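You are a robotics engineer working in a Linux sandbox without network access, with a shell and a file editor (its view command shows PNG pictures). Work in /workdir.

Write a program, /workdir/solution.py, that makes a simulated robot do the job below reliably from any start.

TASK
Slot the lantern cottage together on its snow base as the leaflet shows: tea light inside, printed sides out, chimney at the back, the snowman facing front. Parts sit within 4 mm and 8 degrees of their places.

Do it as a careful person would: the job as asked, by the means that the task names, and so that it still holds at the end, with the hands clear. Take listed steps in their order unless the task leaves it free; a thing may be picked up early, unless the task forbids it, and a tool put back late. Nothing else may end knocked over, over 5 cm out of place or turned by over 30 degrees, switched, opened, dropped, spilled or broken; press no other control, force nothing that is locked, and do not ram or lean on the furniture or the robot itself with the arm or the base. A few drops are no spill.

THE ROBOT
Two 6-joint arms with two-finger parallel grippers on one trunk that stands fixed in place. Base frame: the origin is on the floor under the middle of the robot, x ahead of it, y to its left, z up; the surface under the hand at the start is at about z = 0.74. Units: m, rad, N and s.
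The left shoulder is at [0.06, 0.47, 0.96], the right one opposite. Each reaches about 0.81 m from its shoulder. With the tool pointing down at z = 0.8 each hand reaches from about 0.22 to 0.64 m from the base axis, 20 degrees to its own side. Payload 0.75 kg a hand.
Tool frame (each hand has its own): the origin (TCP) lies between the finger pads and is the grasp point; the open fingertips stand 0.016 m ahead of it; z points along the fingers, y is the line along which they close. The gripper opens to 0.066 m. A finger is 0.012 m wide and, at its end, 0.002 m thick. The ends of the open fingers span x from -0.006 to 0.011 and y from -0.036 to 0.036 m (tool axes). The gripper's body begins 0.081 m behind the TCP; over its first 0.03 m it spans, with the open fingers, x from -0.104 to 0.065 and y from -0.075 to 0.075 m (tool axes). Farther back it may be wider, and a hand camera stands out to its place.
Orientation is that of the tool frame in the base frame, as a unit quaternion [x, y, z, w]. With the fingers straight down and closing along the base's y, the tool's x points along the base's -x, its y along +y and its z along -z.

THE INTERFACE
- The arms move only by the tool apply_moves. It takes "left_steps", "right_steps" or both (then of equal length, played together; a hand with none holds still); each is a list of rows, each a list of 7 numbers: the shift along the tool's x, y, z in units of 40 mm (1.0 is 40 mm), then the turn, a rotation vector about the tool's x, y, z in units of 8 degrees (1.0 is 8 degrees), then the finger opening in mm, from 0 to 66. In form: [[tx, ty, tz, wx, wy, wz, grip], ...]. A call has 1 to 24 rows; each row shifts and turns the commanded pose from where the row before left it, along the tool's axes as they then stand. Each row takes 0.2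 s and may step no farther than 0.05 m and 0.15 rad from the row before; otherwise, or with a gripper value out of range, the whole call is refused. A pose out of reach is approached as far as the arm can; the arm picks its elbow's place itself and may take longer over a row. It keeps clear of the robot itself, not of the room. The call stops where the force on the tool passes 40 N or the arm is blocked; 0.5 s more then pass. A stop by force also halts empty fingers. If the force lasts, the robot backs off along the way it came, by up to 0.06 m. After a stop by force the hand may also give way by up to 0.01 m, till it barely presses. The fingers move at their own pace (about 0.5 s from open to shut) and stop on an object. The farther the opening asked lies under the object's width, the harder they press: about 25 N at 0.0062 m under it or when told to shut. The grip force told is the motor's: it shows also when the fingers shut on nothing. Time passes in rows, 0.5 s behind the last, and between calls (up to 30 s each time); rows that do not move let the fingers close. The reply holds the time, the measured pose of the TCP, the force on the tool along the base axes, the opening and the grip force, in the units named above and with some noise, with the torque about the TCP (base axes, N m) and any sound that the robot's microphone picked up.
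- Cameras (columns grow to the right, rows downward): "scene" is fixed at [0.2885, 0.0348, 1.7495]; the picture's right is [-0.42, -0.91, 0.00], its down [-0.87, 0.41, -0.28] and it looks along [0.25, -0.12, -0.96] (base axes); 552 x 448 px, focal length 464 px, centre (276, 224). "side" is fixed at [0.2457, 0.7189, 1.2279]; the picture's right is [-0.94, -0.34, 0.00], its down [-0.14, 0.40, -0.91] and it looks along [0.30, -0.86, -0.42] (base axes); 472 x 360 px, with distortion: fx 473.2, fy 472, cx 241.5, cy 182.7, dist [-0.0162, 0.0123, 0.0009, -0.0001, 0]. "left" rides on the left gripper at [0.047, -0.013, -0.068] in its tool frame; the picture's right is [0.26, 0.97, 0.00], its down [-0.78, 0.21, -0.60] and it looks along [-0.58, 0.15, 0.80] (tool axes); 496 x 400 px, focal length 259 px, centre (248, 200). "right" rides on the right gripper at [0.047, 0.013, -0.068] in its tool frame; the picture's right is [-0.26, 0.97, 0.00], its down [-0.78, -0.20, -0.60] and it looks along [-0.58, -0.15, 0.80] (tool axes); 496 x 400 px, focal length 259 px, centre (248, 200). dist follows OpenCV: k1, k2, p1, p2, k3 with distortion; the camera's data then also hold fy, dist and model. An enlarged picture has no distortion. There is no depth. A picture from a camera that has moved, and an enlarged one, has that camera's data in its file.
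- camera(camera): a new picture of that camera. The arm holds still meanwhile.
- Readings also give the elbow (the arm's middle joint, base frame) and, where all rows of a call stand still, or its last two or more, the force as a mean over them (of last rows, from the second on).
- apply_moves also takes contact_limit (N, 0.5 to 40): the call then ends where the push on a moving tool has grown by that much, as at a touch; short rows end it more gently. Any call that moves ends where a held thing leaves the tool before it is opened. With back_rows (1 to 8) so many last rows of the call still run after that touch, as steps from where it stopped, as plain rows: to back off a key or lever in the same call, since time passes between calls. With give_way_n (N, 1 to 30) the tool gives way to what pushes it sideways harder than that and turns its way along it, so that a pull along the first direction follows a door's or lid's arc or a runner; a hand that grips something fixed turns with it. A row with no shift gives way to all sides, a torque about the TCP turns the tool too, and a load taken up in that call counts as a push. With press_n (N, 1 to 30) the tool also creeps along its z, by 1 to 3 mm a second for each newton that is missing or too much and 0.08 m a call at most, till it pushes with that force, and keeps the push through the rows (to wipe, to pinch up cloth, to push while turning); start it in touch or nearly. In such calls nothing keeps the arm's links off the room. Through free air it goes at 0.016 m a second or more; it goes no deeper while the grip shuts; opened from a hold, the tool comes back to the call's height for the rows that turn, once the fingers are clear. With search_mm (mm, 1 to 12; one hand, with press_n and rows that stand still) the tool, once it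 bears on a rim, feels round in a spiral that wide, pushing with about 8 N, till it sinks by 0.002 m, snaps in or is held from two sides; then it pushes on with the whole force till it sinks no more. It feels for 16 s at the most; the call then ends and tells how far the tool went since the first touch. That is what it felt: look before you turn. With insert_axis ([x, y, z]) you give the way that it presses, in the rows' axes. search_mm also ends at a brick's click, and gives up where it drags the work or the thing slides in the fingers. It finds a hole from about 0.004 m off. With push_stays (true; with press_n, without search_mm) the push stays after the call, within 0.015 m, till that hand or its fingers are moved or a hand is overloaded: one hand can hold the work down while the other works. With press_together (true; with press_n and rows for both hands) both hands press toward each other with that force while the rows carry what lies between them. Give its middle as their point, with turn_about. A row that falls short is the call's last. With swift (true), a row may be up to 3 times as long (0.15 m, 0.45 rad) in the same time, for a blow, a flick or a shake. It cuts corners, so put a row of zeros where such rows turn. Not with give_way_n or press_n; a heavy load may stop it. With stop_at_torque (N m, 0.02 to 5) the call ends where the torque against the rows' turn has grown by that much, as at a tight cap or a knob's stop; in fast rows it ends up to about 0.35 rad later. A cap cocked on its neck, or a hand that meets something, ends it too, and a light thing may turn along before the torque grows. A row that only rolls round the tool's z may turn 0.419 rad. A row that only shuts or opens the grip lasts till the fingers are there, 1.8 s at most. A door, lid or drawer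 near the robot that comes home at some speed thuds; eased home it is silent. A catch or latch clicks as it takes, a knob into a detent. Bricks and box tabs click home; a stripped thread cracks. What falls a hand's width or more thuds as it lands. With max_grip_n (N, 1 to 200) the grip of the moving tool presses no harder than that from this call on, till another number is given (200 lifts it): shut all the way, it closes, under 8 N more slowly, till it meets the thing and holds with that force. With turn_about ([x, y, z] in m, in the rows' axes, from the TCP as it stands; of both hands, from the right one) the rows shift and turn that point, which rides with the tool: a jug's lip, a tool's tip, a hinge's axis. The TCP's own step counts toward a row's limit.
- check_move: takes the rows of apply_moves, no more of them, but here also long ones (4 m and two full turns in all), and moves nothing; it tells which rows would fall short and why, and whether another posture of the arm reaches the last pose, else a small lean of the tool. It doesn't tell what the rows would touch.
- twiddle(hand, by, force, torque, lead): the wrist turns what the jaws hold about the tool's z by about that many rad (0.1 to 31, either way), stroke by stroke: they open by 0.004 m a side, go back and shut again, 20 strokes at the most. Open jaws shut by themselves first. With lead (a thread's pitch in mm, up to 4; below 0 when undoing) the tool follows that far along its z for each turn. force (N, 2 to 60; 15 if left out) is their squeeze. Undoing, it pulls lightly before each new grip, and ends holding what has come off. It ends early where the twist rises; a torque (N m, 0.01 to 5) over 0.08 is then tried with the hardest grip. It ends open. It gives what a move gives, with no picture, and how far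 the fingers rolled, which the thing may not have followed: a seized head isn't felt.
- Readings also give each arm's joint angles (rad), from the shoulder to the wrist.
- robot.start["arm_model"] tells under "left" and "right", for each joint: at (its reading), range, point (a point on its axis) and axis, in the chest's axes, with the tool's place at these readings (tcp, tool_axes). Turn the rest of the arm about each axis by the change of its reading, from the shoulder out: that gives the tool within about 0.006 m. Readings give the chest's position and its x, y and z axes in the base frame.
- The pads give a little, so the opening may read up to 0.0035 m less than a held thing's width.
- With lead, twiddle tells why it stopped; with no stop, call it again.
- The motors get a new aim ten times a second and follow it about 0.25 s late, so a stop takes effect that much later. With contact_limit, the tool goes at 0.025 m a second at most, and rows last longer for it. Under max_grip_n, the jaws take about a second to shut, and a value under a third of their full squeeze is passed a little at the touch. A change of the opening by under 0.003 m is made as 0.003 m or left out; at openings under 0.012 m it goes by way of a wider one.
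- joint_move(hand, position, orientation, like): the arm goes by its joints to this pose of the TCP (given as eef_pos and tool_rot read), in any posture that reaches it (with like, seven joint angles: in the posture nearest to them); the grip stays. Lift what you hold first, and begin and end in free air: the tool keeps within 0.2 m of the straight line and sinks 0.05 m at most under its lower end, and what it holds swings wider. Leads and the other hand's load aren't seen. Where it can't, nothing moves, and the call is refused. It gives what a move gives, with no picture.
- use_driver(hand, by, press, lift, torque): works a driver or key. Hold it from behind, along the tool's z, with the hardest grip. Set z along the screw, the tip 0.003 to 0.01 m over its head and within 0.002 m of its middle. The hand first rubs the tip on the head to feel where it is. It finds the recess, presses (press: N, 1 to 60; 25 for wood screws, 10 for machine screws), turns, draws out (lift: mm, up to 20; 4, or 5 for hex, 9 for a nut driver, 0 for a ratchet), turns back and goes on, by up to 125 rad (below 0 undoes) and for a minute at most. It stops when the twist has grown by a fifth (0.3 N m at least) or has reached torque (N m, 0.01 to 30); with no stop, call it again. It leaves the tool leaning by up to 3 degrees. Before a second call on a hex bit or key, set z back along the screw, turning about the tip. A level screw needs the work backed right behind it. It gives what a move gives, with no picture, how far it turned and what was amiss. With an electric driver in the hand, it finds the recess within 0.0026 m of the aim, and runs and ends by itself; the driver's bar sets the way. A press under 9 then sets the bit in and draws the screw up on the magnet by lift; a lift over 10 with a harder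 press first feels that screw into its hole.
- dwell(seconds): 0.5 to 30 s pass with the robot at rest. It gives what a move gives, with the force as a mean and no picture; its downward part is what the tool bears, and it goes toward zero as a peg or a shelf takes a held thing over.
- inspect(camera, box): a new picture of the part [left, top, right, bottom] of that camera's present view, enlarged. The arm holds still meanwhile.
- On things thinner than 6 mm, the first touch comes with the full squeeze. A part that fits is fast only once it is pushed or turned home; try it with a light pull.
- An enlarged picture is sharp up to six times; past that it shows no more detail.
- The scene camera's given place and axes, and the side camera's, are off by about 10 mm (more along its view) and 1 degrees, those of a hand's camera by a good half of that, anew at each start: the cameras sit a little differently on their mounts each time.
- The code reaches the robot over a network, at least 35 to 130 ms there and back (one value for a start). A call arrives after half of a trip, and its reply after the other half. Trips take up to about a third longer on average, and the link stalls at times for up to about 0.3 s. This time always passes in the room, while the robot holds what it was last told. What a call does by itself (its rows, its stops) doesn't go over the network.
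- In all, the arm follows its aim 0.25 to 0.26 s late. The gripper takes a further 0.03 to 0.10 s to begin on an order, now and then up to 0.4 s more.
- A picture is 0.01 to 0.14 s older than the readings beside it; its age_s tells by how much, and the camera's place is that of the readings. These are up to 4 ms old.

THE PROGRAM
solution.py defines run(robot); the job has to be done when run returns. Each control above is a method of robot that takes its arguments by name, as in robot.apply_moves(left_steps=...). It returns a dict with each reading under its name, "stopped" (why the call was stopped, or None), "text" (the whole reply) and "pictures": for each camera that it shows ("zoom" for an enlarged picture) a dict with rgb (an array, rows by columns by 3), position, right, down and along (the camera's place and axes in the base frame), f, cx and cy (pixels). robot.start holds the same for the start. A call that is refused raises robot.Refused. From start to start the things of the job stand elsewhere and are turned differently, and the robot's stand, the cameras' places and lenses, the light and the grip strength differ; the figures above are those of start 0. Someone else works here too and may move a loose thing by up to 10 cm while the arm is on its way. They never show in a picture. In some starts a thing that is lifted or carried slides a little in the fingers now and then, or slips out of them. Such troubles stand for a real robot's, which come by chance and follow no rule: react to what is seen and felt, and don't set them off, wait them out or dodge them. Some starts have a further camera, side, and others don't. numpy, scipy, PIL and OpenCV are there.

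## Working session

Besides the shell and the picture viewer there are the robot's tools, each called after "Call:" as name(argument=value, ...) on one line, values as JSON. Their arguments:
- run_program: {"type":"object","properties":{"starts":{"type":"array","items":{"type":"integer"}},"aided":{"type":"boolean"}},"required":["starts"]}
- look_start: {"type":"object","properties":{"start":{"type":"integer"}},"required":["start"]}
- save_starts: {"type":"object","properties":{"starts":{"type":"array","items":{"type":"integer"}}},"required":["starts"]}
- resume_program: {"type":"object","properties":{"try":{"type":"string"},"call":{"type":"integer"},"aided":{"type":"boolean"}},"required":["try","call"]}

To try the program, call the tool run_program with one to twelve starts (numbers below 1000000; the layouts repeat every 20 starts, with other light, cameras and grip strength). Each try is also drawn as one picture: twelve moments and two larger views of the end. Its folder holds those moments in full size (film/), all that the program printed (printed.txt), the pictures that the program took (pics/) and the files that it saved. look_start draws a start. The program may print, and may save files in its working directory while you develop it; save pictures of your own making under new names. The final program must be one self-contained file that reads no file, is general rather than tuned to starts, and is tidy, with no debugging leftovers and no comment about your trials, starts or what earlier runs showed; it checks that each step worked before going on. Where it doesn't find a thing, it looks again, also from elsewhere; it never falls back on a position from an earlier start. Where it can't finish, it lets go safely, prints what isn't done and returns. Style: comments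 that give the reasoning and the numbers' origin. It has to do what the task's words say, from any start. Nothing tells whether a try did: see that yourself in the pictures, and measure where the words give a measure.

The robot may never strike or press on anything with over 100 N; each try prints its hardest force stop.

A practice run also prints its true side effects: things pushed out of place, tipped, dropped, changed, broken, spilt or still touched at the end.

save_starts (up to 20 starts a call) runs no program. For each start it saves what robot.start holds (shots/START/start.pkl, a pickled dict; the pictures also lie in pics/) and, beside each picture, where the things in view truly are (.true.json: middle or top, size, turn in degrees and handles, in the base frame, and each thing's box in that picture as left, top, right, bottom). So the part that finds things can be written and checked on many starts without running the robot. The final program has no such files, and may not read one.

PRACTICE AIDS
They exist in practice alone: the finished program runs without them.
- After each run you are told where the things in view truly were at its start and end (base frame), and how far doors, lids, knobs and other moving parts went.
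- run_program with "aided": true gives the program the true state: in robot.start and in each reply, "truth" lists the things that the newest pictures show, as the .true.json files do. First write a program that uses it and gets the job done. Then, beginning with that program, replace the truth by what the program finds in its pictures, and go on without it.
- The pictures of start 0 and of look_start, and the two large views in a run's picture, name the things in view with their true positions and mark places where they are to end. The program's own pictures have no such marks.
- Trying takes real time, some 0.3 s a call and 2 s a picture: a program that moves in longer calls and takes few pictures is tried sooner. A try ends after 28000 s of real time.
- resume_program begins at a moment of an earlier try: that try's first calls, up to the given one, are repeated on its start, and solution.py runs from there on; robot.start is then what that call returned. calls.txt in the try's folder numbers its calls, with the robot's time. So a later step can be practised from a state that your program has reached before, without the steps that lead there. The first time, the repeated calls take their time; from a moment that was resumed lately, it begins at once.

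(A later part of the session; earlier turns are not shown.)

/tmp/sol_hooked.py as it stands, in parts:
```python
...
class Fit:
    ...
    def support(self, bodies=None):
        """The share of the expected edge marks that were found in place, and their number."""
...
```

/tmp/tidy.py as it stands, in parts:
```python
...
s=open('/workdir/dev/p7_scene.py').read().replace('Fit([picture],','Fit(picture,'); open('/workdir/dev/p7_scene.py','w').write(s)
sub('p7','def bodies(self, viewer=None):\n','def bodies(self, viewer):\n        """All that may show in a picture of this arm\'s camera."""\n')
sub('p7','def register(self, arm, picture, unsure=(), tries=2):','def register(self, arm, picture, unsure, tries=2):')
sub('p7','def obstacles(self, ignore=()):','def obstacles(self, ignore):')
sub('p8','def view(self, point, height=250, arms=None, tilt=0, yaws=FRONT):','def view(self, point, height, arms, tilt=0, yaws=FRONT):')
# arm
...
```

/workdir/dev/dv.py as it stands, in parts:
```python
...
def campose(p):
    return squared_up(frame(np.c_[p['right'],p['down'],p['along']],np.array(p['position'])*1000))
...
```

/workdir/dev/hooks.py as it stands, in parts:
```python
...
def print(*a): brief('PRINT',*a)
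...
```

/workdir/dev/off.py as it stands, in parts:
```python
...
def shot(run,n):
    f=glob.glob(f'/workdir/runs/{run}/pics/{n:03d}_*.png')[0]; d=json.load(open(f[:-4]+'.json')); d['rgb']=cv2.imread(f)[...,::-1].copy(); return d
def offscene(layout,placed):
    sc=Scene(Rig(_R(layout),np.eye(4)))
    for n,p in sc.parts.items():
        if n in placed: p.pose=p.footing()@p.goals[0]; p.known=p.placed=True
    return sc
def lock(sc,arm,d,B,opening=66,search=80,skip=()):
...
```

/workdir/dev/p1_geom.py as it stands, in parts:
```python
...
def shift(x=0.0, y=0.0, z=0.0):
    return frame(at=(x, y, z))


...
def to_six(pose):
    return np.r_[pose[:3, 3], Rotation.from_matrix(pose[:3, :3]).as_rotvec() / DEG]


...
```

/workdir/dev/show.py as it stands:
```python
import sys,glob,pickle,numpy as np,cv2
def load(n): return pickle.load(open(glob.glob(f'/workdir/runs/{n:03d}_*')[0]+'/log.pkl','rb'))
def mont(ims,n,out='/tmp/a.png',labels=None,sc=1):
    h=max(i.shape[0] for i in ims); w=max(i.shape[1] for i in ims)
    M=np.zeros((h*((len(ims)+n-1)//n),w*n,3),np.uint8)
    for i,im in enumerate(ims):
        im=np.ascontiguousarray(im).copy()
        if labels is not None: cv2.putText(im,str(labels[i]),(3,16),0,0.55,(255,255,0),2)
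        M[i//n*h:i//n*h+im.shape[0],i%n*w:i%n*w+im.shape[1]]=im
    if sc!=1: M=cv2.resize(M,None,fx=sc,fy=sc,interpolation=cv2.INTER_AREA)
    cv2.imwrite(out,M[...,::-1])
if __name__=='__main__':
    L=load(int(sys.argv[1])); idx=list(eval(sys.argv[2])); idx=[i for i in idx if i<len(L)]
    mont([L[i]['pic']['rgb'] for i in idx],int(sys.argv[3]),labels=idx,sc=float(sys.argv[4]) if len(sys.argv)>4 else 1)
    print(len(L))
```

```bash
cd /workdir; cat dev/p9_job.py; cat dev/off.py; cat /tmp/t.py; cat dev/probe_base.py dev/probe.py
```

```text
# ---------------------------------------------------------------------------------------------
# The job. Neither arm reaches both its racks and the far slots with the tool upright, so the
# board is slid toward the arm at work, and back to its place at the end.
# ---------------------------------------------------------------------------------------------

LOOSE = {"roof": (-110, 230, 0), "tea light": (-110, 170, 0), "chimney": (-135, -80, 0)}  # where to look first


class Job:
    """The stages of the job. Each goes by what the scene shows, so any of them can be taken up again."""

    def __init__(self, robot):
        self.rig = Rig(robot, shift(z=BOARD_Z))
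        self.scene = Scene(self.rig)
        self.hands, self.parts = Hands(self.scene), self.scene.parts
        self.house, self.garden = list(self.parts.values())[:7], list(self.parts.values())[7:]
        self.surveyed = False

    def locate_board(self):
        """Finds the board roughly; if the first pictures don't show it, in new ones with the arms elsewhere."""
        board = find_board(self.rig.robot.start["pictures"].values())
        for aside in (230, 400):
            if board is None:
                self.rig.together({arm: arm.swing(arm.joints, arm.posture(pointing_down(
                    360, aside * np.sign(arm.link.shoulder[1]), 310, 0))) for arm in self.rig.arms})
                board = find_board([self.rig.robot.camera(camera=name)["pictures"][name]
                                    for name in self.rig.robot.start["pictures"]])
        if board is None:
            raise Trouble("the board is nowhere to be seen")
        self.rig.reckoner.board = self.rig.home = board
        for arm in self.rig.arms:
            arm.hand.pose = self.rig.reckoner.hand_at(arm, arm.joints)

    def survey(self):
        """Calibrates both cameras, and finds the board's exact place and the loose parts."""
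        self.locate_board()
        for name, spot in LOOSE.items():
            self.parts[name].pose = shift(*spot)
        for arm, spot, names in ((self.rig.left, (-125, 200, 0), ("roof", "tea light")),
                                 (self.rig.right, (-135, -90, 0), ("chimney",))):
            for height in (250, 200):
                self.hands.view(spot, height, [arm])
                if self.scene.calibrate(arm):
                    break
            else:
                raise Trouble(f"the {arm.side} fingers aren't seen")
            picture = self.scene.look(arm)
            if "chimney" in names:
                picture = self.scene.snap(arm, spot, 2.3)
            for name in names:
                self.scene.search(picture, arm, self.parts[name])
        self.rig.home, self.surveyed = self.rig.reckoner.board, True

    def persist(self, done, attempt, part, tries=6):
        """Makes attempts at a part until done says so; after a trouble the hands back off and look."""
        for _ in range(tries):
            if done():
                return
            try:
                attempt()
            except Trouble as trouble:
                print(f"{part.name}: {trouble}")
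                self.hands.recover(part, isinstance(trouble, Lost))
        if not done():
            raise Trouble(f"the {part.name} doesn't get to its place")

    def free_places(self, part):
        """Sets of poses in which a part can be put down at the board's front left, the nearest first."""
        tree, lean = self.scene.obstacles([part]), part.world()[2, 2]
        # Upright parts stay so, unless they are held from the side, where the gripper would meet the board.
        # An upturned chimney is let go tipped over so far that it falls on its side.
        sideways = part.parent is not None and part.parent.pose[2, 2] > -0.75
        tip = 90 if sideways or abs(lean) <= 0.7 else 0 if lean > 0 else 110
        rest = part.grounded(turn(Y_AXIS, tip))
        spots = itertools.product((-120, -105, -90), range(-110, 291, 20))
        for x, y in sorted(spots, key=lambda spot: np.linalg.norm(spot - part.world()[:2, 3])):
            poses = [shift(x, y) @ turn(Z_AXIS, yaw) @ rest @ turn(Z_AXIS, roll)
                     for yaw in range(0, 360, 90) for roll in range(0, 360, 90 if tip else 360)]
            yield [pose for pose in poses if on_board(apply(pose, part.corners), -8).all()
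                   and room(tree, pose, part.shape.points()) > 16]

    def put_aside(self, part):
        """Puts a part down on a free place of the board, with the nearer hand that can."""
        world = apply(self.rig.reckoner.board, part.world()[:3, 3])
        arms = sorted(self.rig.arms, key=lambda arm: np.linalg.norm(arm.link.shoulder - world))
        for poses in filter(None, self.free_places(part)):
            for arm in arms:
                plan = self.hands.choose(arm, part, poses, 40)
                if plan:
                    self.hands.take(arm, part, plan[0])
                    self.hands.set_down(arm, part, plan[1])
                    part.awkward = False
                    return
        if part.parent is None:  # with the board where it was, both hands reach more of it
            self.return_board()
        raise Lost(f"no hand can put the {part.name} on the board")

    def gather(self, part, lower_than=np.inf):
        """Sees that a part is found, and that a loose one rides along on the board and isn't on its head."""
        def done():
            bottom = apply(part.pose, part.corners)[:, 2].min()
            handy = -4 < bottom < lower_than and part.pose[2, 2] > -0.7 and not part.awkward
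            return part.known and part.parent is None and (handy or part.placed or not part.loose)

        self.persist(done, lambda: self.put_aside(part) if part.known else self.hands.find(part), part)

    def bring_board(self, arm):
        """Slides the board as little as will let the arm carry the parts that it has yet to put in."""
        # The roof and the chimney may have to come off again. The height is that of the tool with the tallest load.
        own, height = ((self.house, 190), (self.garden, 240))[arm.index]
        parts = [part for part in own if not part.placed or part in self.house[5:]]
        spots = np.array([pose[:3, 3] for part in parts for pose in (part.pose, part.footing() @ part.goals[0])])
        reach = np.sqrt(STRETCH ** 2 - (BOARD_Z + height - WRIST[2] - arm.link.shoulder[2]) ** 2) - 8

        def excess(board):
            return np.linalg.norm((apply(board, spots) - arm.link.shoulder)[:, :2], axis=1).max() - reach

        def cost(board):
            cramped = TRUNK_FRONT + 95 - apply(board, spots)[:, 0].min()  # the wrist needs that much room
            return 50 * max(excess(board), 0) + 3 * max(cramped, 0) + np.linalg.norm((board - home)[:2, 3])

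        home = self.rig.home
        if parts and excess(self.rig.reckoner.board) > 4:
            # The leaflet stands just behind the board, which may overhang the table's front by a fifth.
            pulls = [pull for pull in range(20, 116, 5) if pull == 20 or home[0, 3] - pull >= 395]
            places = [shift(-pull, aside) @ home for pull in pulls for aside in range(-240, 251, 5)]
            self.hands.slide(min(places, key=cost))

    def empty_hands(self):
        """A held plate goes back into its rack; a loose part, or a plate that won't go in, onto the board."""
        for arm in self.rig.arms:
            for part in self.hands.held(arm):
                def empty():
                    return part.parent is None

                try:
                    if not part.loose:
                        self.persist(empty, lambda: self.hands.seat(arm, part, Node(part.rack), [RACK_DEPTH]), part, 2)
                except Trouble as trouble:
                    print(trouble)
                self.persist(empty, lambda: self.put_aside(part), part, 2)

    def install(self, arm, part):
        """Puts a part in its place and sees that it sits, unless what it is to stand on isn't there."""
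        def done():
            return part.placed or isinstance(part.support, Part) and not part.support.placed

        def attempt():
            if part.parent is None and (part.awkward or not part.known):
                self.gather(part)
                return self.bring_board(arm)
            leaning = not part.loose and part.parent is None and np.abs(part.error()[:3] / [6, 6, 2]).max() < 1
            targets = [part.support.world() @ goal for goal in part.goals]
            plan = self.hands.choose(arm, part, targets, 0 if leaning else part.gates[0] + 25)
            if plan is None:
                self.empty_hands()
                part.awkward = part.loose
                raise Lost(f"the {arm.side} arm can't bring the {part.name} to its place")
            if leaning:
                self.hands.grasp(arm, part, plan[0])
                self.hands.stand(arm, part, plan[1])
            else:
                place = Node(plan[1])
                place.attach(part.support)
                self.hands.take(arm, part, plan[0])
                self.hands.seat(arm, part, place, part.gates)
            self.scene.check(arm, part, self.house[1:3] * ("wall" in part.name))

        self.persist(done, attempt, part, 8)
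        self.empty_hands()

    def review(self, parts, arms=None):
        """Looks at the house from the side, which shows how its plates lean. True if these parts sit well."""
        middle = (RING_X, 0, 45)
        doubted = {part: "unclear" for part in parts if part.placed}
        # From square to the side, both gables' edges show against the snow. A doubt gets a second view.
        for height, tilt in ((190, 24), (160, 32)):
            arm = self.hands.view(middle, height, arms, tilt, SIDE) if doubted else None
            if arm is None:
                continue
            whole, close = self.scene.look(arm), self.scene.snap(arm, middle, 2.4)
            for part in list(doubted):  # the close picture cuts off the chimney and the garden
                doubted[part] = self.scene.sight(close if part in self.house[:-1] else whole, arm, part,
                                                 SLOTTED if "gable" in part.name else LOOSE_FIT)
                if part.sits() and doubted[part] != "gone":
                    del doubted[part]
        for part, verdict in doubted.items():
            part.known = verdict != "gone"
            part.placed = part.known and part.sits()
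        return all(part.placed for part in parts)

    def build_house(self):
        """Tea light, gables, walls, roof and chimney. The roof goes on only once the plates stand well."""
        arm, (light, *gables), walls, (roof, chimney) = self.rig.left, self.house[:3], self.house[3:5], self.house[5:]

        def set_gables(slant):
            for gable in gables:
                gable.slant = slant
                gable.placed = gable.placed and gable.sits()
                self.install(arm, gable)

        for part in self.house:
            self.gather(part)
        self.bring_board(arm)
        for part in (chimney, roof):  # they come off again if they or what is under them are amiss
            if not all(under.placed for under in self.house[:self.house.index(part) + 1]):
                part.placed = False
                self.gather(part, 30)
        self.install(arm, light)
        for _ in range(3):
            if roof.placed:
                break
            for wall in walls:
                if not wall.placed:
                    set_gables(SLANT)  # upright, they would leave it only 1 mm at each end
                    self.install(arm, wall)
            set_gables(0.0)
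            if self.review(gables + walls, [arm]):
                self.install(arm, roof)
        if roof.placed and self.review(gables + [roof], [arm]):  # its tilt shows best from the side
            self.install(arm, chimney)
            self.review(gables + [roof, chimney], [arm])

    def build_garden(self):
        """The firs' feet and tops, the snowman and the fence; then a look whether the house still stands."""
        self.bring_board(self.rig.right)
        for part in self.garden:
            self.install(self.rig.right, part)
        self.review(self.house[1:3] + self.house[5:] + self.garden, [self.rig.right])

    def return_board(self):
        """Slides the board back, to a little short of where it lay, so that it can't run into the leaflet's stand."""
        place = shift(-15) @ self.rig.home
        if np.linalg.norm((place - self.rig.reckoner.board)[:2, 3]) > 20:
            self.hands.slide(place)

    def advance(self):
        """Does the first stage that is still open. True once the finished cottage has passed a last look."""
        self.empty_hands()
        if not self.surveyed:
            self.survey()
        elif not all(part.placed for part in self.house):
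            self.build_house()
        elif not all(part.placed for part in self.garden):
            self.build_garden()
        else:
            self.return_board()
            return self.review(self.house[5:] + self.garden)
        return False

    def build(self):
        """Goes through the stages; after a trouble the open one is begun afresh, three times at most."""
        troubles = 0
        for _ in range(14):  # four stages, if nothing has to be done again
            try:
                if self.advance():
                    return
            except Trouble as trouble:
                self.hands.withdraw()
                troubles += 1
                if troubles > 3:
                    raise
                print(trouble)

    def wind_up(self):
        """Leaves nothing in the hands, the board where it was, and the arms clear."""
        steps = [self.empty_hands, self.return_board] if self.surveyed else []
        for step in steps + [lambda arm=arm: self.hands.park(arm) for arm in self.rig.arms]:
            try:
                step()
            except Exception as error:  # the later steps are still worth doing
                print(f"While winding up: {error}")


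def run(robot):
    job = Job(robot)
    try:
        job.build()
    except Exception as error:  # whatever it is, the hands are to let go safely
        print(f"Giving up: {error}")
    job.wind_up()
    missing = [name for name, part in job.parts.items() if not part.placed]
    print(f"Not in place: {', '.join(missing)}." if missing else "The cottage is built.")
exec(open('/workdir/dev/dv.py').read())
import json
def shot(run,n):
    f=glob.glob(f'/workdir/runs/{run}/pics/{n:03d}_*.png')[0]; d=json.load(open(f[:-4]+'.json')); d['rgb']=cv2.imread(f)[...,::-1].copy(); return d
def offscene(layout,placed):
    sc=Scene(Rig(_R(layout),np.eye(4)))
    for n,p in sc.parts.items():
        if n in placed: p.pose=p.footing()@p.goals[0]; p.known=p.placed=True
    return sc
def lock(sc,arm,d,B,opening=66,search=80,skip=()):
    arm.hand.pose=inverse(B)@campose(d)@inverse(arm.camera.pose); o=sc.rig.arms[1-arm.index]; o.hand.pose=shift(0,900,300)
    for sg,t in zip((1,-1),arm.tips): t.pose=shift(y=sg*opening/2)
    pic=Picture(d,arm.camera); mount=arm.camera.pose.copy()
    uns=list(sc.parts.values())[:5]+[sc.parts[n] for n in skip]
    bodies=[b.blunt() if b in uns else b for b in sc.bodies(arm)]
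    if search:
        pic.aim_camera(bodies,search,np.linspace(-6,6,7)); arm.hand.pose,arm.camera.pose=arm.camera.world()@inverse(mount),mount.copy()
    fit=Fit(pic,bodies,{arm.hand:[10,10,10,3,3,3]},(24,16,8,5,3))
    return pic,fit,campose(d)@inverse(arm.camera.world())
exec(open('/workdir/dev/dv.py').read())
for d in sorted(glob.glob('/workdir/runs/03[89]_*')):
    L=pickle.load(open(d+'/log.pkl','rb')); out=[]
    for i,e in enumerate(L):
        st=e['after']['parts']['roof']
        if st[1] is not None or st[0][2,3]<50: continue
        m=e.get('measure')
        if not m or m['part'] not in('roof','chimney','fence'): continue
        if m['part']=='chimney' and e['after']['parts']['chimney'][1] is not None: continue
        if m['part']=='fence' and not e['after']['parts']['fence'][3]: continue
        sc,arm,pic=rebuild(e,0,'after'); R=sc.parts['roof']
        if m['part']=='chimney' and not sc.parts['chimney'].is_near(): continue
        e0=R.error(); R.pose=R.nearest_seat(); f,x=sc.measure(pic,arm,R,R.stances(),LOOSE_FIT); e1=R.error()
        out.append(f'{i}:{f}/{x} {e1[0]:.1f},{e1[2]:.1f},{e1[4]:.1f}'+('' if R.sits() else '!!!'))
    print(d[-9:],' | '.join(out),flush=True); del L

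# ===== probe =====
import pickle,json,glob
np.set_printoptions(precision=1,suppress=True,linewidth=200)
def shot(n):
    f=glob.glob(f'/workdir/runs/064_start2007/pics/{n:03d}_*.png')[0]; d=json.load(open(f[:-4]+'.json')); d['rgb']=cv2.imread(f)[...,::-1].copy(); return d
def setup(robot,grip):
    now=robot.start
    robot.start=pickle.load(open('/workdir/shots/2007/start.pkl','rb'))
    job=Job(robot); rig,sc=job.rig,job.scene; a=rig.right; job.surveyed=True; rig.home=shift(520,-140,750)
    it=iter([13,15,17])
    def sg(o):
        for s_,t in zip((1,-1),a.tips): t.pose=shift(y=s_*(o-0.1)/2)
    a.set_grip=sg; sc.snap=lambda a,*x: Picture(shot(next(it)),a.camera); sc.calibrate(a); del a.set_grip, sc.snap
    rig.reckoner.board=to_pose(np.array([432.2,-187.9,762,2.2,.6,-1.4])); rig.reckoner.cov*=0.05
    old=Arm.update
    def upd(s,r): old(s,r); s.force=np.array(r[s.side+'_contact_force'])
    Arm.update=upd
    for b in rig.arms: b.update(now); b.aim=b.link.forward(b.joints+b.sag)[0]
    a.grip=float(grip)
    up=rig.reckoner.joints_for(a,shift(z=10)@a.hand.pose,a.joints)
    a.aim=a.link.forward(a.joints+a.sag+FRICTION*np.sign(a.joints-up))[0]
    for n,p in sc.parts.items():
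        if n not in('short fir top','snowman','fence'): p.pose=p.footing()@p.goals[0]; p.known=p.placed=True
    cam=robot.camera
    class W:
        def __getattr__(s,n): return getattr(robot,n)
        def camera(s,**k):
            r=cam(**k); TR.clear(); TR.update({t['name']:t for t in r.get('truth') or []}); return r
    sc.robot=W()
    return job,a
TR={}
def tell(job,a,tag,name='short fir top'):
    P=job.parts[name]
    try: job.scene.look(a,[P])
    except Trouble as e: print(e)
    t,s=TR.get(name),TR.get('blue project board') or TR.get('snowman')
    print(tag,'hand',(inverse(P.rack)@a.hand.pose)[:3,3],'yaw %.1f'%heading(a.hand.pose[:3,1]),'F',a.force,'op %.1f'%a.opening,'plate',t and (np.array(t['centre'])*1000,t['yaw'],t['tilt']),'ref',s and (np.array(s['centre'])*1000,s['yaw']))
def goto(job,a,x,name='short fir top',slack=.5):
    P=job.parts[name]; h=(inverse(P.rack)@a.hand.pose)[:3,3]
    a.settle(np.zeros(3),apply(P.rack,[x,H[1],H[2]]),slack,5)
H=[0,3.3,62]
def grip(a,*x,**k):
    try: a.set_grip(*x,**k)
    except Stopped as e: print('   STOP')
def reaim(a):
    up=a.rig.reckoner.joints_for(a,shift(z=10)@a.hand.pose,a.joints)
    a.aim=a.link.forward(a.joints+a.sag+0.5*FRICTION*np.sign(a.joints-up))[0]
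def trial(job,a,x,**k):
    P=job.parts['short fir top']
    goal=P.rack@shift(x,H[1],H[2])@turn(X_AXIS,-15)@pointing_down(0,0,0,-90 if a.hand.pose[0,1]>0 else 90)
    a.follow(a.line(goal@shift(z=-20),10)); job.scene.look(a,[P]); a.follow(a.line(goal,10)); job.scene.look(a,[P])
    if abs(gap_between(a.hand.pose,goal)[0])>.6: a.settle(np.zeros(3),goal[:3,3],.5,3); job.scene.look(a,[P])
    h=a.hand.pose.copy(); j=a.joints.copy(); t0=np.array(TR[P.name]['centre'])*1000,TR[P.name]['yaw']; b0=np.array(TR['snowman']['centre'])*1000
    grip(a,0,**k); g=gap_between(h,a.hand.pose); f=a.force; job.scene.look(a,[P]); t1=np.array(TR[P.name]['centre'])*1000,TR[P.name]['yaw']; b1=np.array(TR['snowman']['centre'])*1000
    grip(a,25,**({'max_grip_n':200} if k else {})); job.scene.look(a,[P]); t2=np.array(TR[P.name]['centre'])*1000,TR[P.name]['yaw']
    print(f'{x:+.0f} at {(inverse(P.rack)@h)[0,3]:+.1f} yaw {heading(h[:3,1]):.1f} defl',g,'F',f,'plate',t0[1],t1[1],t2[1],(t1[0]-t0[0])[[0,2]],(t2[0]-t0[0])[[0,2]],'board',(b1-b0)[:2],k or '')
    return abs(t2[1]-TR['snowman']['yaw'])<2.5
def run(robot):
    job,a=setup(robot,0)
    grip(a,25); reaim(a); tell(job,a,'open'); print(a.hand.pose[:3,:3].round(2).tolist())
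    for x in (0,1,-1,2,-2,2,-2,3,-3,3,-3,4,-4):
        if not trial(job,a,x): break
```

```bash
cd /workdir; cat dev/p6_arm.py
```

```text
# ---------------------------------------------------------------------------------------------
# Where the hands truly are. The readings are off by some millimetres and degrees, smoothly with
# the posture, so a Kalman filter learns an error for each joint along with the board's pose.
# ---------------------------------------------------------------------------------------------

def adjoint(pose):
    """Carries a small shift and turn from a pose's own axes into those it is given in."""
    rot, out = pose[:3, :3], np.zeros((6, 6))
    out[:3, :3] = out[3:, 3:] = rot
    out[:3, 3:] = np.cross(pose[:3, 3], rot.T).T * DEG
    return out


class Reckoner:
    """The state: the board's pose, then for each arm six joint errors and the tool's offset."""

    def __init__(self, board):
        self.board = board
        self.errors, self.offsets = [np.zeros(6), np.zeros(6)], [np.eye(4), np.eye(4)]
        self.seen_at = [None, None]
        # In mm and degrees: the fixed cameras are off by about 10 mm and 1 degree, the fingertips by 2 to 6 degrees.
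        self.cov = np.diag(np.square([15, 15, 8, 0.4, 0.4, 2] + [1, 1, 1.5, 2, 2, 2, 2, 2, 2, 1, 1, 1] * 2))

    def hand_at(self, arm, joints):
        """The hand's pose on the board when the joints read so."""
        return inverse(self.board) @ arm.link.forward(joints + self.errors[arm.index])[0] @ self.offsets[arm.index]

    def joints_for(self, arm, pose, near):
        """What the joints must read for the hand to have this pose on the board, or None."""
        errors = self.errors[arm.index]
        joints = arm.link.solve(self.board @ pose @ inverse(self.offsets[arm.index]), near + errors)
        return None if joints is None else joints - errors

    def expect(self, arm):
        """How the hand's pose depends on the state, the state's spread here, and the pose's spread."""
        first, last = 6 + 12 * arm.index, self.seen_at[arm.index]
        cov = self.cov.copy()
        if last is not None:  # the errors change by about a hundredth of the joints' travel
            drift = min(0.008 * np.linalg.norm(arm.joints - last), 0.5) * np.array([0.3, 0.5, 0.7, 1, 1, 1])
            cov[first:first + 6, first:first + 6] += np.diag(drift ** 2)
        tool, slopes = arm.link.forward(arm.joints)
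        rows = np.zeros((6, len(cov)))
        rows[:, :6] = -adjoint(inverse(arm.hand.pose))
        rows[:, first:first + 6] = np.kron(np.eye(2), tool[:3, :3].T) @ slopes
        rows[:, first + 6:first + 12] = np.eye(6)
        return rows, cov, rows @ cov @ rows.T + np.diag(np.square([0.4, 0.4, 0.4, 0.1, 0.1, 0.1]))

    def learn(self, arm, expectation, change, spread):
        """Takes over what a fit found: a change of the hand's pose, and the spread that is left."""
        rows, cov, before = expectation
        gain = cov @ rows.T @ np.linalg.inv(before)
        step = (gain @ change).reshape(-1, 6)
        self.cov = cov - gain @ (before - spread) @ gain.T
        self.board = self.board @ to_pose(step[0])
        for k in (0, 1):
            self.errors[k] = self.errors[k] + step[1 + 2 * k]
            self.offsets[k] = self.offsets[k] @ to_pose(step[2 + 2 * k])
        self.seen_at[arm.index] = arm.joints.copy()

    def doubt_board(self, mm, degrees):
        """The board may have moved by about this much."""
        self.cov[:6, :6] += np.diag(np.square([mm, mm, 0, 0, 0, degrees]))


# ---------------------------------------------------------------------------------------------
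# Moving. Friction lets each joint rest anywhere in a band around its aim, so the aim is set
# ahead by half that band in the direction in which the joint is to go.
# ---------------------------------------------------------------------------------------------

FRICTION = np.array([0.16, 0.75, 0.25, 0.12, 0.15, 0.2])  # half the band, degrees, from the readings
STRETCH = 592.0  # shoulder to wrist: 606 mm with a straight elbow, less a margin for the errors
WRIST = (0.0, 0.0, -200.0)  # where the last three axes meet, in the tool's frame
TRUNK_FRONT, TRUNK_TOP = 175.0, 990.0  # base frame: what check_move allows, and 15 mm more
LEAN_BACK = -32.0  # of the shoulder joint: any more, and the elbow sweeps round behind the arm and into the wall
WALL_SIDE = 578.0  # the room's wall is 600 mm to the right of where the base is found; less a margin


class Trouble(Exception):
    """Something didn't work; the step may be tried afresh."""


class Lost(Trouble):
    """A part isn't where it was believed to be."""


class Stopped(Trouble):
    """The robot has cut a move short."""


class Hopeless(Exception):
    """Trying again would be of no use."""


def read_pose(readings, side):
    rot = Rotation.from_quat(readings[side + "_tool_rot"]).as_matrix()
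    return frame(rot, 1000 * np.array(readings[side + "_eef_pos"]))


def camera_pose(data):
    return squared_up(frame(np.c_[data["right"], data["down"], data["along"]], 1000 * np.array(data["position"])))


def eased(gap, pace):
    """Shares of a way, one for each row of at most pace (mm) and 7.8 degrees.

    They start and end slowly, so that the joints don't overshoot.
    """
    least = max(np.linalg.norm(gap[:3]) / pace, np.linalg.norm(gap[3:]) / 7.8)
    middles = np.arange(max(2, np.ceil(min(1.6 * least, least + 3)))) + 0.5
    speeds = np.minimum(np.minimum(middles, middles[::-1]), 3)
    return np.r_[0, np.cumsum(speeds)] / speeds.sum()


class Arm:
    """One arm. Its hand's pose is on the board; its aim and its reading are in the base frame."""

    def __init__(self, rig, side):
        start = rig.robot.start
        self.rig, self.side, self.index = rig, side, ("left", "right").index(side)
        chest = squared_up(frame(np.array(start["chest axes"]).T, 1000 * np.array(start["chest position"])))
        self.link = Linkage(start["arm_model"][side], chest)
        self.aim = read_pose(start, side)  # the commanded pose, from which the next row starts
        self.sag = np.array([0, -0.5, 0, 0, 0, 0])  # the middle of the friction band; it is learnt
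        self.ways = None  # in which direction each joint goes along the latest path
        self.grip = 66.0
        self.hand = Node(name=side + " hand")
        self.camera = Node(inverse(self.aim) @ camera_pose(start["pictures"][side]), self.hand)
        self.tips = [Node(parent=self.hand, shape=finger_shape(s, FINGER[:2]), sharp=False) for s in (1, -1)]
        self.roots, self.screens = ([Node(parent=tip, shape=finger_shape(s, sections), sharp=False)
                                     for s, tip in zip((1, -1), self.tips)] for sections in (FINGER[1:], SCREEN))
        self.wrist = Node(parent=self.hand, shape=wrist_shape(), sharp=False)
        self.update(start)

    def update(self, readings):
        self.reading = read_pose(readings, self.side)
        # The joints are told to 0.1 degrees; the tool's pose, told to 0.1 mm, refines them.
        coarse = np.array(readings[self.side + "_joint angles"])[self.link.used] / DEG
        tool, slopes = self.link.forward(coarse)
        weights = np.array([0.4, 0.4, 0.4, 0.5, 0.5, 0.5])
        self.joints = coarse + np.linalg.lstsq(np.r_[slopes * weights[:, None], np.eye(6)], np.r_[
            gap_between(tool, self.reading) * weights, np.zeros(6)], rcond=None)[0]
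        self.opening = 1000 * readings[self.side + "_opening"]
        self.load = -readings[self.side + "_contact_force"][2]
        for sign, tip in zip((1, -1), self.tips):
            tip.pose = shift(y=sign * self.opening / 2)
        self.hand.pose = self.rig.reckoner.hand_at(self, self.joints)

    def trespass(self, pose):
        """How far the wrist would be inside the margin of the room's wall, or of the trunk, which halts it."""
        x, y, z = apply(self.rig.reckoner.board @ pose, np.r_[self.wrist.shape.points(), [WRIST]]).T
        return max(np.minimum(TRUNK_FRONT - x, TRUNK_TOP - z).max(), self.rig.home[1, 3] - WALL_SIDE - y.min())

    def posture(self, pose):
        """The joints for a pose on the board with the elbow up and the wrist unflipped, or None."""
        world = self.rig.reckoner.board @ pose
        reach = apply(world, WRIST) - self.link.shoulder
        if not 200 < np.linalg.norm(reach) < STRETCH or self.trespass(pose) > 0:
            return None
        guess = np.array([heading(reach) * self.link.axes[0, 2], 25, 75, 0, 80, 0])
        guess[5] = min(range(-150, 151, 60), key=lambda roll: np.linalg.norm(
            gap_between(self.link.forward(np.r_[guess[:5], roll])[0], world)[3:]))
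        joints = self.rig.reckoner.joints_for(self, pose, guess)
        if joints is None:
            return None
        joints[5] = wrap(joints[5])
        low, high = self.link.limits.T
        sound = joints[1] > LEAN_BACK and joints[4] > 20
        return joints if sound and (joints > low + 5).all() and (joints < high - 5).all() else None

    def line(self, goal, pace=20, start=None):
        """The joints along a straight way to a pose on the board."""
        path = [self.joints if start is None else start]
        begin = self.rig.reckoner.hand_at(self, path[0])
        gap = gap_between(begin, goal)
        for share in eased(gap, pace)[1:]:
            path.append(self.rig.reckoner.joints_for(self, moved_by(begin, gap * share), path[-1]))
            if path[-1] is None:
                raise Trouble(f"the {self.side} arm can't reach")
        return path

    def swing(self, start, end):
        """The joints along an even way between two postures, well within the 50 mm that a row may go."""
        poses = [self.link.forward(start + (end - start) * s)[0] for s in np.linspace(0, 1, 9)]
        longest = np.max([np.abs(gap_between(a, b)) for a, b in zip(poses, poses[1:])], 0)
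        return [start + (end - start) * s for s in eased(8 * longest, 38)]

    def aims_along(self, path):
        """The poses to command for a path. The first only takes up the friction."""
        ways = np.diff(path, axis=0)
        self.ways = np.sign(ways) * (np.abs(ways).sum(0) > 0.03)
        leads = self.sag + FRICTION * np.r_[self.ways[:1], self.ways]
        return [self.link.forward(joints + lead)[0] for joints, lead in zip(path, leads)]

    def rows_to(self, aims):
        """The rows that lead the commanded pose through the aims."""
        rows = []
        for aim in aims:
            gap = gap_between(self.aim, aim)
            parts = int(max(np.linalg.norm(gap[:3]) / 48, np.linalg.norm(gap[3:]) / 8.3)) + 1
            for _ in range(parts):
                after = moved_by(self.aim, gap / parts)
                rows.append([*(to_six(inverse(self.aim) @ after) / [40, 40, 40, 8, 8, 8]).tolist(), self.grip])
                self.aim = after
        return rows

    def lag(self):
        """How far each joint trails its aim."""
        aimed = self.link.solve(self.aim, self.joints)
        return self.sag if aimed is None else aimed - self.joints

    def learn_sag(self, path):
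        """After a path through free air, the joints' lag tells where their friction bands lie."""
        lag, ways = self.lag(), self.ways[-1]
        moved = (self.joints - path[max(len(path) - 6, 0)]) * ways > 0.15
        self.sag = np.where(moved, 0.4 * self.sag + 0.6 * (lag - FRICTION * ways), self.sag)
        self.sag = np.clip(self.sag, lag - FRICTION, lag + FRICTION)

    def follow(self, path):
        self.rig.together({self: path})

    def strive(self, path):
        """Follows a path on which something may hold the hand back."""
        self.rig.play({self: self.rows_to(self.aims_along(path))})

    def aim_at(self, postures):
        """Commands these joint angles as they are, a row for each."""
        self.rig.play({self: self.rows_to([self.link.forward(joints)[0] for joints in postures])})

    def set_grip(self, opening, **options):
        self.grip = float(opening)
        self.rig.play({self: self.rows_to([self.aim] * 2)}, **options)

    def nudged(self, joints, point, place):
        """The joints that bring a point of the hand to a place nearby, with three joints alone.

        Joints that stay put add no friction errors. Shoulder, elbow and forearm follow small
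        steps best; where the forearm has too short a lever, the arm's first joint stands in.
        """
        joints = joints.copy()
        for _ in range(2):
            spots = [apply(self.rig.reckoner.hand_at(self, joints + step), point)
                     for step in np.r_[np.zeros((1, 6)), 0.1 * np.eye(6)]]
            slopes = (np.array(spots[1:]) - spots[0]).T / 0.1
            used = [1, 2, 3] if np.linalg.svd(slopes[:, 1:4])[1][-1] > 1.8 else [0, 1, 2]  # mm a degree
            joints[used] += np.linalg.solve(slopes[:, used], place - spots[0])
        return joints

    def settle(self, point, place, slack, tries=6):
        """Brings a point of the hand down to a place, within about slack sideways.

        Friction makes like strokes miss alike, so the stroke is repeated and trimmed by the mean miss.
        The joints take a run-up each time, or a small trim would be lost in their friction.
        """
        rest, target = self.nudged(self.joints, point, place), np.array(place, float)
        run_up = self.nudged(rest, point, target + 7 * Z_AXIS) - rest
        run_up = np.copysign(np.maximum(np.abs(run_up), [0, 0, 0.3, 0.7, 0, 0]), run_up)
        lead = FRICTION * np.sign(run_up) * (np.abs(run_up) > 0.01)
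        target[2] += 1.5  # the soft joints let it sag, and it mustn't touch yet
        for stroke in range(tries):
            end = self.nudged(rest, point, target) + self.sag
            self.aim_at([end + offset for offset in (run_up + lead, run_up + lead, 0.4 * run_up - lead, -lead)])
            miss = place - apply(self.hand.pose, point)
            if np.abs(miss[:2]).max() < slack + 0.1 * stroke and abs(miss[2]) < 1.8:
                return True
            target += np.clip(miss, -3.5, 3.5) * max(1 / (stroke + 1), 0.45)
            target[2] = max(target[2], place[2] - 3.5)  # if it stays higher still, it bears on something
        return False

    def sink(self, point, depth):
        """Carries on downward from the commanded pose, so that the joints keep their lag."""
        spot, lag = apply(self.hand.pose, point), self.lag()
        self.aim_at([self.nudged(self.joints, point, spot - share * depth * Z_AXIS) + lag
                     for share in np.linspace(0, 1, int(depth / 3.1) + 2)[1:]])

    def dip(self, point, depth):
        """Goes down, or up, by the shoulder alone. The other joints stay put, so a point keeps its line."""
        step, lag = np.eye(6)[1], self.lag().copy()
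        rate = (apply(self.rig.reckoner.hand_at(self, self.joints + step), point) - apply(self.hand.pose, point))[2]
        way = np.sign(-depth / rate)
        lag[1] = self.sag[1] + way * max(way * (lag[1] - self.sag[1]), FRICTION[1])
        self.aim_at([self.joints + lag - share * depth / rate * step
                     for share in np.linspace(0, 1, int(abs(depth) / 2.5) + 2)[1:]])

    def relax(self):
        """Takes the push off whatever the hand holds or touches."""
        self.aim_at([self.joints + self.sag] * 2)


class Rig:
    """The robot's calls, with the arms' state kept up to date."""

    def __init__(self, robot, board):
        self.robot, self.reckoner = robot, Reckoner(board)
        self.home = board  # where the board lay at first
        self.stops = 0
        self.arms = self.left, self.right = Arm(self, "left"), Arm(self, "right")

    def together(self, paths):
        """Moves each arm along its path of joint angles through free air, and checks that it arrived."""
        self.play({arm: arm.rows_to(arm.aims_along(path)) for arm, path in paths.items()})
        for arm, path in paths.items():
            if np.linalg.norm((arm.link.forward(path[-1])[0] - arm.reading)[:3, 3]) > 16:  # sag explains 10 mm
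                raise Trouble(f"the {arm.side} hand didn't get there")
            arm.learn_sag(path)

    def set_grips(self, opening):
        for arm in self.arms:
            arm.grip = float(opening)
        self.play({arm: arm.rows_to([arm.aim] * 3) for arm in self.arms})

    def play(self, rows, **options):
        """Sends each arm's rows; the one with fewer holds still at its end."""
        longest = max(len(own) for own in rows.values())
        steps = {arm.side + "_steps": own + [[0.0] * 6 + [arm.grip]] * (longest - len(own))
                 for arm, own in rows.items()}
        calls = -(-longest // 24)  # a call takes 24 rows at most
        for chunk in np.array_split(np.arange(longest), calls):
            try:
                reply = self.robot.apply_moves(
                    **{key: own[chunk[0]:chunk[-1] + 1] for key, own in steps.items()}, **options)
            except self.robot.Refused as refusal:
                stopped = f"refused: {refusal}"
            else:
                stopped = reply["stopped"]
                for arm in self.arms:
                    arm.update(reply)
            if stopped:
                for arm in rows:
                    arm.aim = arm.reading
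                self.stops += 1
                self.reckoner.doubt_board(8, 2)  # such a force is enough to shift it
                raise Stopped(f"the move was stopped: {stopped}")
```

```bash
cd /workdir; cat dev/dv.py; ls runs/064_start2005/pics | sed -n '250,300p' | grep png | tr '\n' ' '; grep -n -i "roof\|board" runs/064_start2005/printed.txt | head; ls /tmp/*.py
```

```text
import sys,glob,pickle,time,os
D='/workdir/dev/'; sys.path.insert(0,D)
for f in sorted(glob.glob(D+'p[1-9]_*.py')): exec(compile(open(f).read(),f,'exec'))
from show import load,mont
np.set_printoptions(precision=2,suppress=True,linewidth=170)
def campose(p):
    return squared_up(frame(np.c_[p['right'],p['down'],p['along']],np.array(p['position'])*1000))
def overlay(pic,bodies,fit=None,up=1):
    im=cv2.resize(pic.rgb,None,fx=up,fy=up,interpolation=cv2.INTER_CUBIC)
    if fit is None:
        for b,place,way,step in pic.marks(bodies):
            for u in pic.traced(b,place,way)[1]:
                u=np.rint((u+.5)*up-.5).astype(int); im[u[1],u[0]]=(255,0,255) if up==1 else (255,255,0)
    else:
        for m in fit.matches:
            if 1:
                uv=pic.traced(*m[:3])[1]; miss=fit.misses(*m[:4])[2]
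                for u,e,s in zip(uv,miss,m[4]):
                    cv2.circle(im,tuple(np.rint((u+.5)*up-.5).astype(int)),1,(0,255,0) if abs(e)<1.5 and s>.25 else (255,0,255),-1)
    return im
def synth(pic,bodies):
    ids,o,p,c=pic.draw(bodies); return c[ids].clip(0,255).astype('u1')
def rectify(pic,P,a0,a1,b0,b1,sc=6,grid=10,gain=1.0,shape=None):
    """plane: P's y (to the left) and z (up), at P's x=0"""
    a,b=np.meshgrid(np.arange(a1,a0,-1/sc),np.arange(b1,b0,-1/sc))
    uv=pic.project(apply(P,np.stack([0*a,a,b],-1))).astype('f4')
    im=cv2.remap(pic.rgb,uv,None,cv2.INTER_CUBIC)
    im=(255*(im/255.)**(1/gain)).astype('u1')
    o=im.copy()
    for k in range(int(np.ceil(a0/grid))*grid,int(a1)+1,grid):
        x=int(round((a1-k)*sc)); cv2.line(o,(x,0),(x,9999),(255,255,255)); cv2.putText(im,str(k),(x+1,im.shape[0]-3),0,.35,(255,255,0))
    for k in range(int(np.ceil(b0/grid))*grid,int(b1)+1,grid):
        y=int(round((b1-k)*sc)); cv2.line(o,(0,y),(9999,y),(255,255,255)); cv2.putText(im,str(k),(0,y-1),0,.35,(255,255,0))
    im=cv2.addWeighted(im,.75,o,.25,0)
    if shape is not None:
        for e in shape.edges():
            if (e[:,0]<0).all(): cv2.line(im,*[tuple(np.rint(np.array([(a1-p[1])*sc,(b1-p[2])*sc])*8).astype(int)) for p in e],(255,0,255),1,cv2.LINE_AA,3)
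    return im
def views(L,B):
    """group pictures by camera pose"""
    cams={}; pics=[]
    for e in L:
        p=e['pic']; key=(e['cam'],e['r']['t'] if e['cam'] in('left','right') else 0)
        if key not in cams:
            cams[key]=Node(inverse(B)@campose(p),name=e['cam']); cams[key].read=cams[key].pose.copy(); cams[key].r=e['r']; cams[key].pics=[]
        pics.append(Picture(p,cams[key])); cams[key].pics.append(pics[-1])
    return list(cams.values()),pics
BASES={0:(570,-40),1:(420,-40),2:(470,-90),3:(520,-40),7:(520,-140),10:(470,-140),13:(520,-40),18:(520,-40),14:(470,-90),16:(470,-90),15:(520,-90),17:(570,-40),19:(420,-90)}
def base_of(i): return BASES.get(i%20,(470,-40))
class _R:
    def __init__(s,i): s.start=pickle.load(open(f'/workdir/shots/{i%20}/start.pkl','rb'))
def loadlog(prefix): return pickle.load(open(sorted(glob.glob('/workdir/runs/'+prefix+'*'))[0]+'/log.pkl','rb'))
_C={}
def rebuild(e,layout,key='state'):
    import copy
    if 'sc' not in _C: _C['sc']=Scene(Rig(_R(layout),np.eye(4)))
    sc=_C['sc']; rig=sc.rig; st=e[key]; sc.__dict__.pop('look',None)
    rig.reckoner.__dict__.update(copy.deepcopy(st['reck'])); sc.base.pose=st['base'].copy()
    for a in rig.arms:
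        d=st['arms'][a.side]; a.joints=d['joints'].copy(); a.hand.pose=d['hand'].copy(); a.camera.pose=d['mount'].copy(); a.opening=d['opening']; a.aim=d.get("aim"); a.sag=d.get("sag"); a.grip=d.get("grip")
        for sg,t in zip((1,-1),a.tips): t.pose=shift(y=sg*a.opening/2)
    for n,(pose,par,known,placed,*spread) in st["parts"].items():
        p=sc.parts[n]; p.pose=pose.copy(); p.parent={None:None,'left hand':rig.left.hand,'right hand':rig.right.hand}[par]; p.known=known; p.placed=placed; p.spread=spread[0] if spread else p.spread
    arm=rig.arms[e['side']=='right']
    return sc,arm,Picture(e['pic'],arm.camera)
def truth_of(e,key):
    return [t for t in (e['truth'] or []) if key in t['name']]
372_zoom.png 374_left.png 375_zoom.png 377_right.png 378_zoom.png 381_left.png 382_zoom.png 384_right.png 385_zoom.png 387_left.png 388_zoom.png 390_right.png 391_zoom.png 394_right.png 396_left.png 405_left.png 406_right.png /tmp/body.py
/tmp/chk.py
/tmp/chk2.py
/tmp/e.py
/tmp/e1.py
/tmp/e2.py
/tmp/exp.py
/tmp/f1.py
/tmp/p9.py
/tmp/prints.py
/tmp/prints2.py
/tmp/q.py
/tmp/sol_hooked.py
/tmp/st.py
/tmp/t.py
/tmp/t1.py
/tmp/t2.py
/tmp/t3.py
/tmp/t4.py
/tmp/t5.py
/tmp/t6.py
/tmp/tidy.py
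/tmp/tidy2.py
/tmp/v.py
```

```bash
cd /workdir; ls runs/064_start2005/pics | grep png | awk -F_ '$1>=250 && $1<=300' | tr '\n' ' '; cat /tmp/q.py; ls -t /tmp/*.py | head -5; grep -l "lock(" /tmp/*.py; python3 -c "
import json,glob
print(glob.glob('/workdir/shots/5/pics/*true*'))
d=json.load(open('/workdir/shots/5/pics/000_scene.true.json'))
for t in (d if isinstance(d,list) else d.get('things',[])): print({k:t[k] for k in t if k in('name','centre','yaw')})
"; ls runs/064_start2005
```

```text
250_left.png 260_left.png 262_left.png 268_left.png 270_left.png 271_left.png 273_left.png 274_zoom.png 280_left.png 283_left.png 284_zoom.png 286_left.png 287_zoom.png 290_left.png 291_zoom.png 293_left.png 294_zoom.png 297_left.png 298_zoom.png 300_left.png exec(open('/workdir/dev/dv.py').read())
L=loadlog('054_start1023')
for i in (23,25,27,29):
    e=L[i]; sc,arm,pic=rebuild(e,3,'after'); sc.rig.home=e['home']
    w=sc.rig.reckoner.board@arm.hand.pose
    print(i,'board',to_six(sc.rig.reckoner.board)[[0,1,5]],'q',arm.joints,'tcp',w[:3,3],'wrist',apply(w,WRIST),'tresp',arm.trespass(arm.hand.pose))
print(arm.link.__dict__)
/tmp/t.py
/tmp/e.py
/tmp/q.py
/tmp/exp.py
/tmp/sol_hooked.py
/tmp/sol_hooked.py
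['/workdir/shots/5/pics/000_side.true.json', '/workdir/shots/5/pics/000_scene.true.json', '/workdir/shots/5/pics/000_right.true.json', '/workdir/shots/5/pics/000_left.true.json']
{'name': 'back gable', 'centre': [0.55, 0.245, 0.807], 'yaw': -90.0}
{'name': 'door gable', 'centre': [0.55, 0.14, 0.807], 'yaw': -90.0}
{'name': 'side wall', 'centre': [0.47, 0.245, 0.788], 'yaw': -90.0}
{'name': 'side wall', 'centre': [0.47, 0.15, 0.788], 'yaw': -90.0}
{'name': 'tall fir foot', 'centre': [0.55, -0.225, 0.786], 'yaw': -90.0}
{'name': 'tall fir top', 'centre': [0.55, -0.32, 0.801], 'yaw': -90.0}
{'name': 'short fir foot', 'centre': [0.47, -0.225, 0.78], 'yaw': -90.0}
{'name': 'short fir top', 'centre': [0.47, -0.32, 0.791], 'yaw': -90.0}
{'name': 'picket fence', 'centre': [0.38, -0.23, 0.774], 'yaw': -90.0}
{'name': 'snowman', 'centre': [0.38, -0.32, 0.783], 'yaw': -90.0}
{'name': 'battery tea light', 'centre': [0.365, 0.125, 0.767], 'yaw': 90.0}
{'name': 'snowy roof', 'centre': [0.361, 0.226, 0.78], 'yaw': -112.0}
{'name': 'chimney', 'centre': [0.345, -0.11, 0.768], 'yaw': -90.0}
{'name': 'snow base', 'centre': [0.47, -0.04, 0.759], 'yaw': -90.0}
{'name': 'blue project board', 'centre': [0.45, -0.04, 0.751], 'yaw': -90.0}
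calls.txt
film
film.png
pics
printed.txt
solution.py
```

```bash
cd /workdir; cat > /tmp/h.py <<'EOF'
exec(open('/workdir/dev/off.py').read())
run='064_start2005'
sc=offscene(5,['tea light','door gable','back gable','right wall','left wall','roof']); arm=sc.rig.left
d=shot(run,260); print(campose(d)[:3,3], d['along'])
best=[]
for x in (400,450):
  for y in (60,110,160):
    pic,fit,B=lock(sc,arm,d,shift(x,y,750),skip=['roof']); s=fit.support(); print(x,y,s,to_six(B)); best.append((s[0]*s[1],len(best),B))
B=max(best)[2]; pickle.dump(B,open('/tmp/B.pkl','wb'))
EOF
export OMP_NUM_THREADS=1; time python3 /tmp/h.py
```

```text
[378.7  74.5 993.6] [0.5642, 0.1581, -0.8104]
400 60 (0.8439716312056738, 238) [389.22  88.93 750.31   2.11  -0.29  -3.66]
400 110 (0.8491228070175438, 242) [389.23  89.03 750.34   2.05  -0.34  -3.68]
400 160 (0.14046822742474915, 42) [396.69 147.66 742.5    0.89  -1.38  -4.2 ]
450 60 (0.14788732394366197, 42) [437.39  85.63 750.07   2.47   0.94  -3.29]
450 110 (0.29777777777777775, 67) [468.47  87.55 755.14  -3.82  -3.31  -5.65]
450 160 (0.17525773195876287, 51) [432.5  104.9  749.65 -11.82   7.54   3.03]
real	0m6.933s
user	0m6.418s
sys	0m0.827s
```

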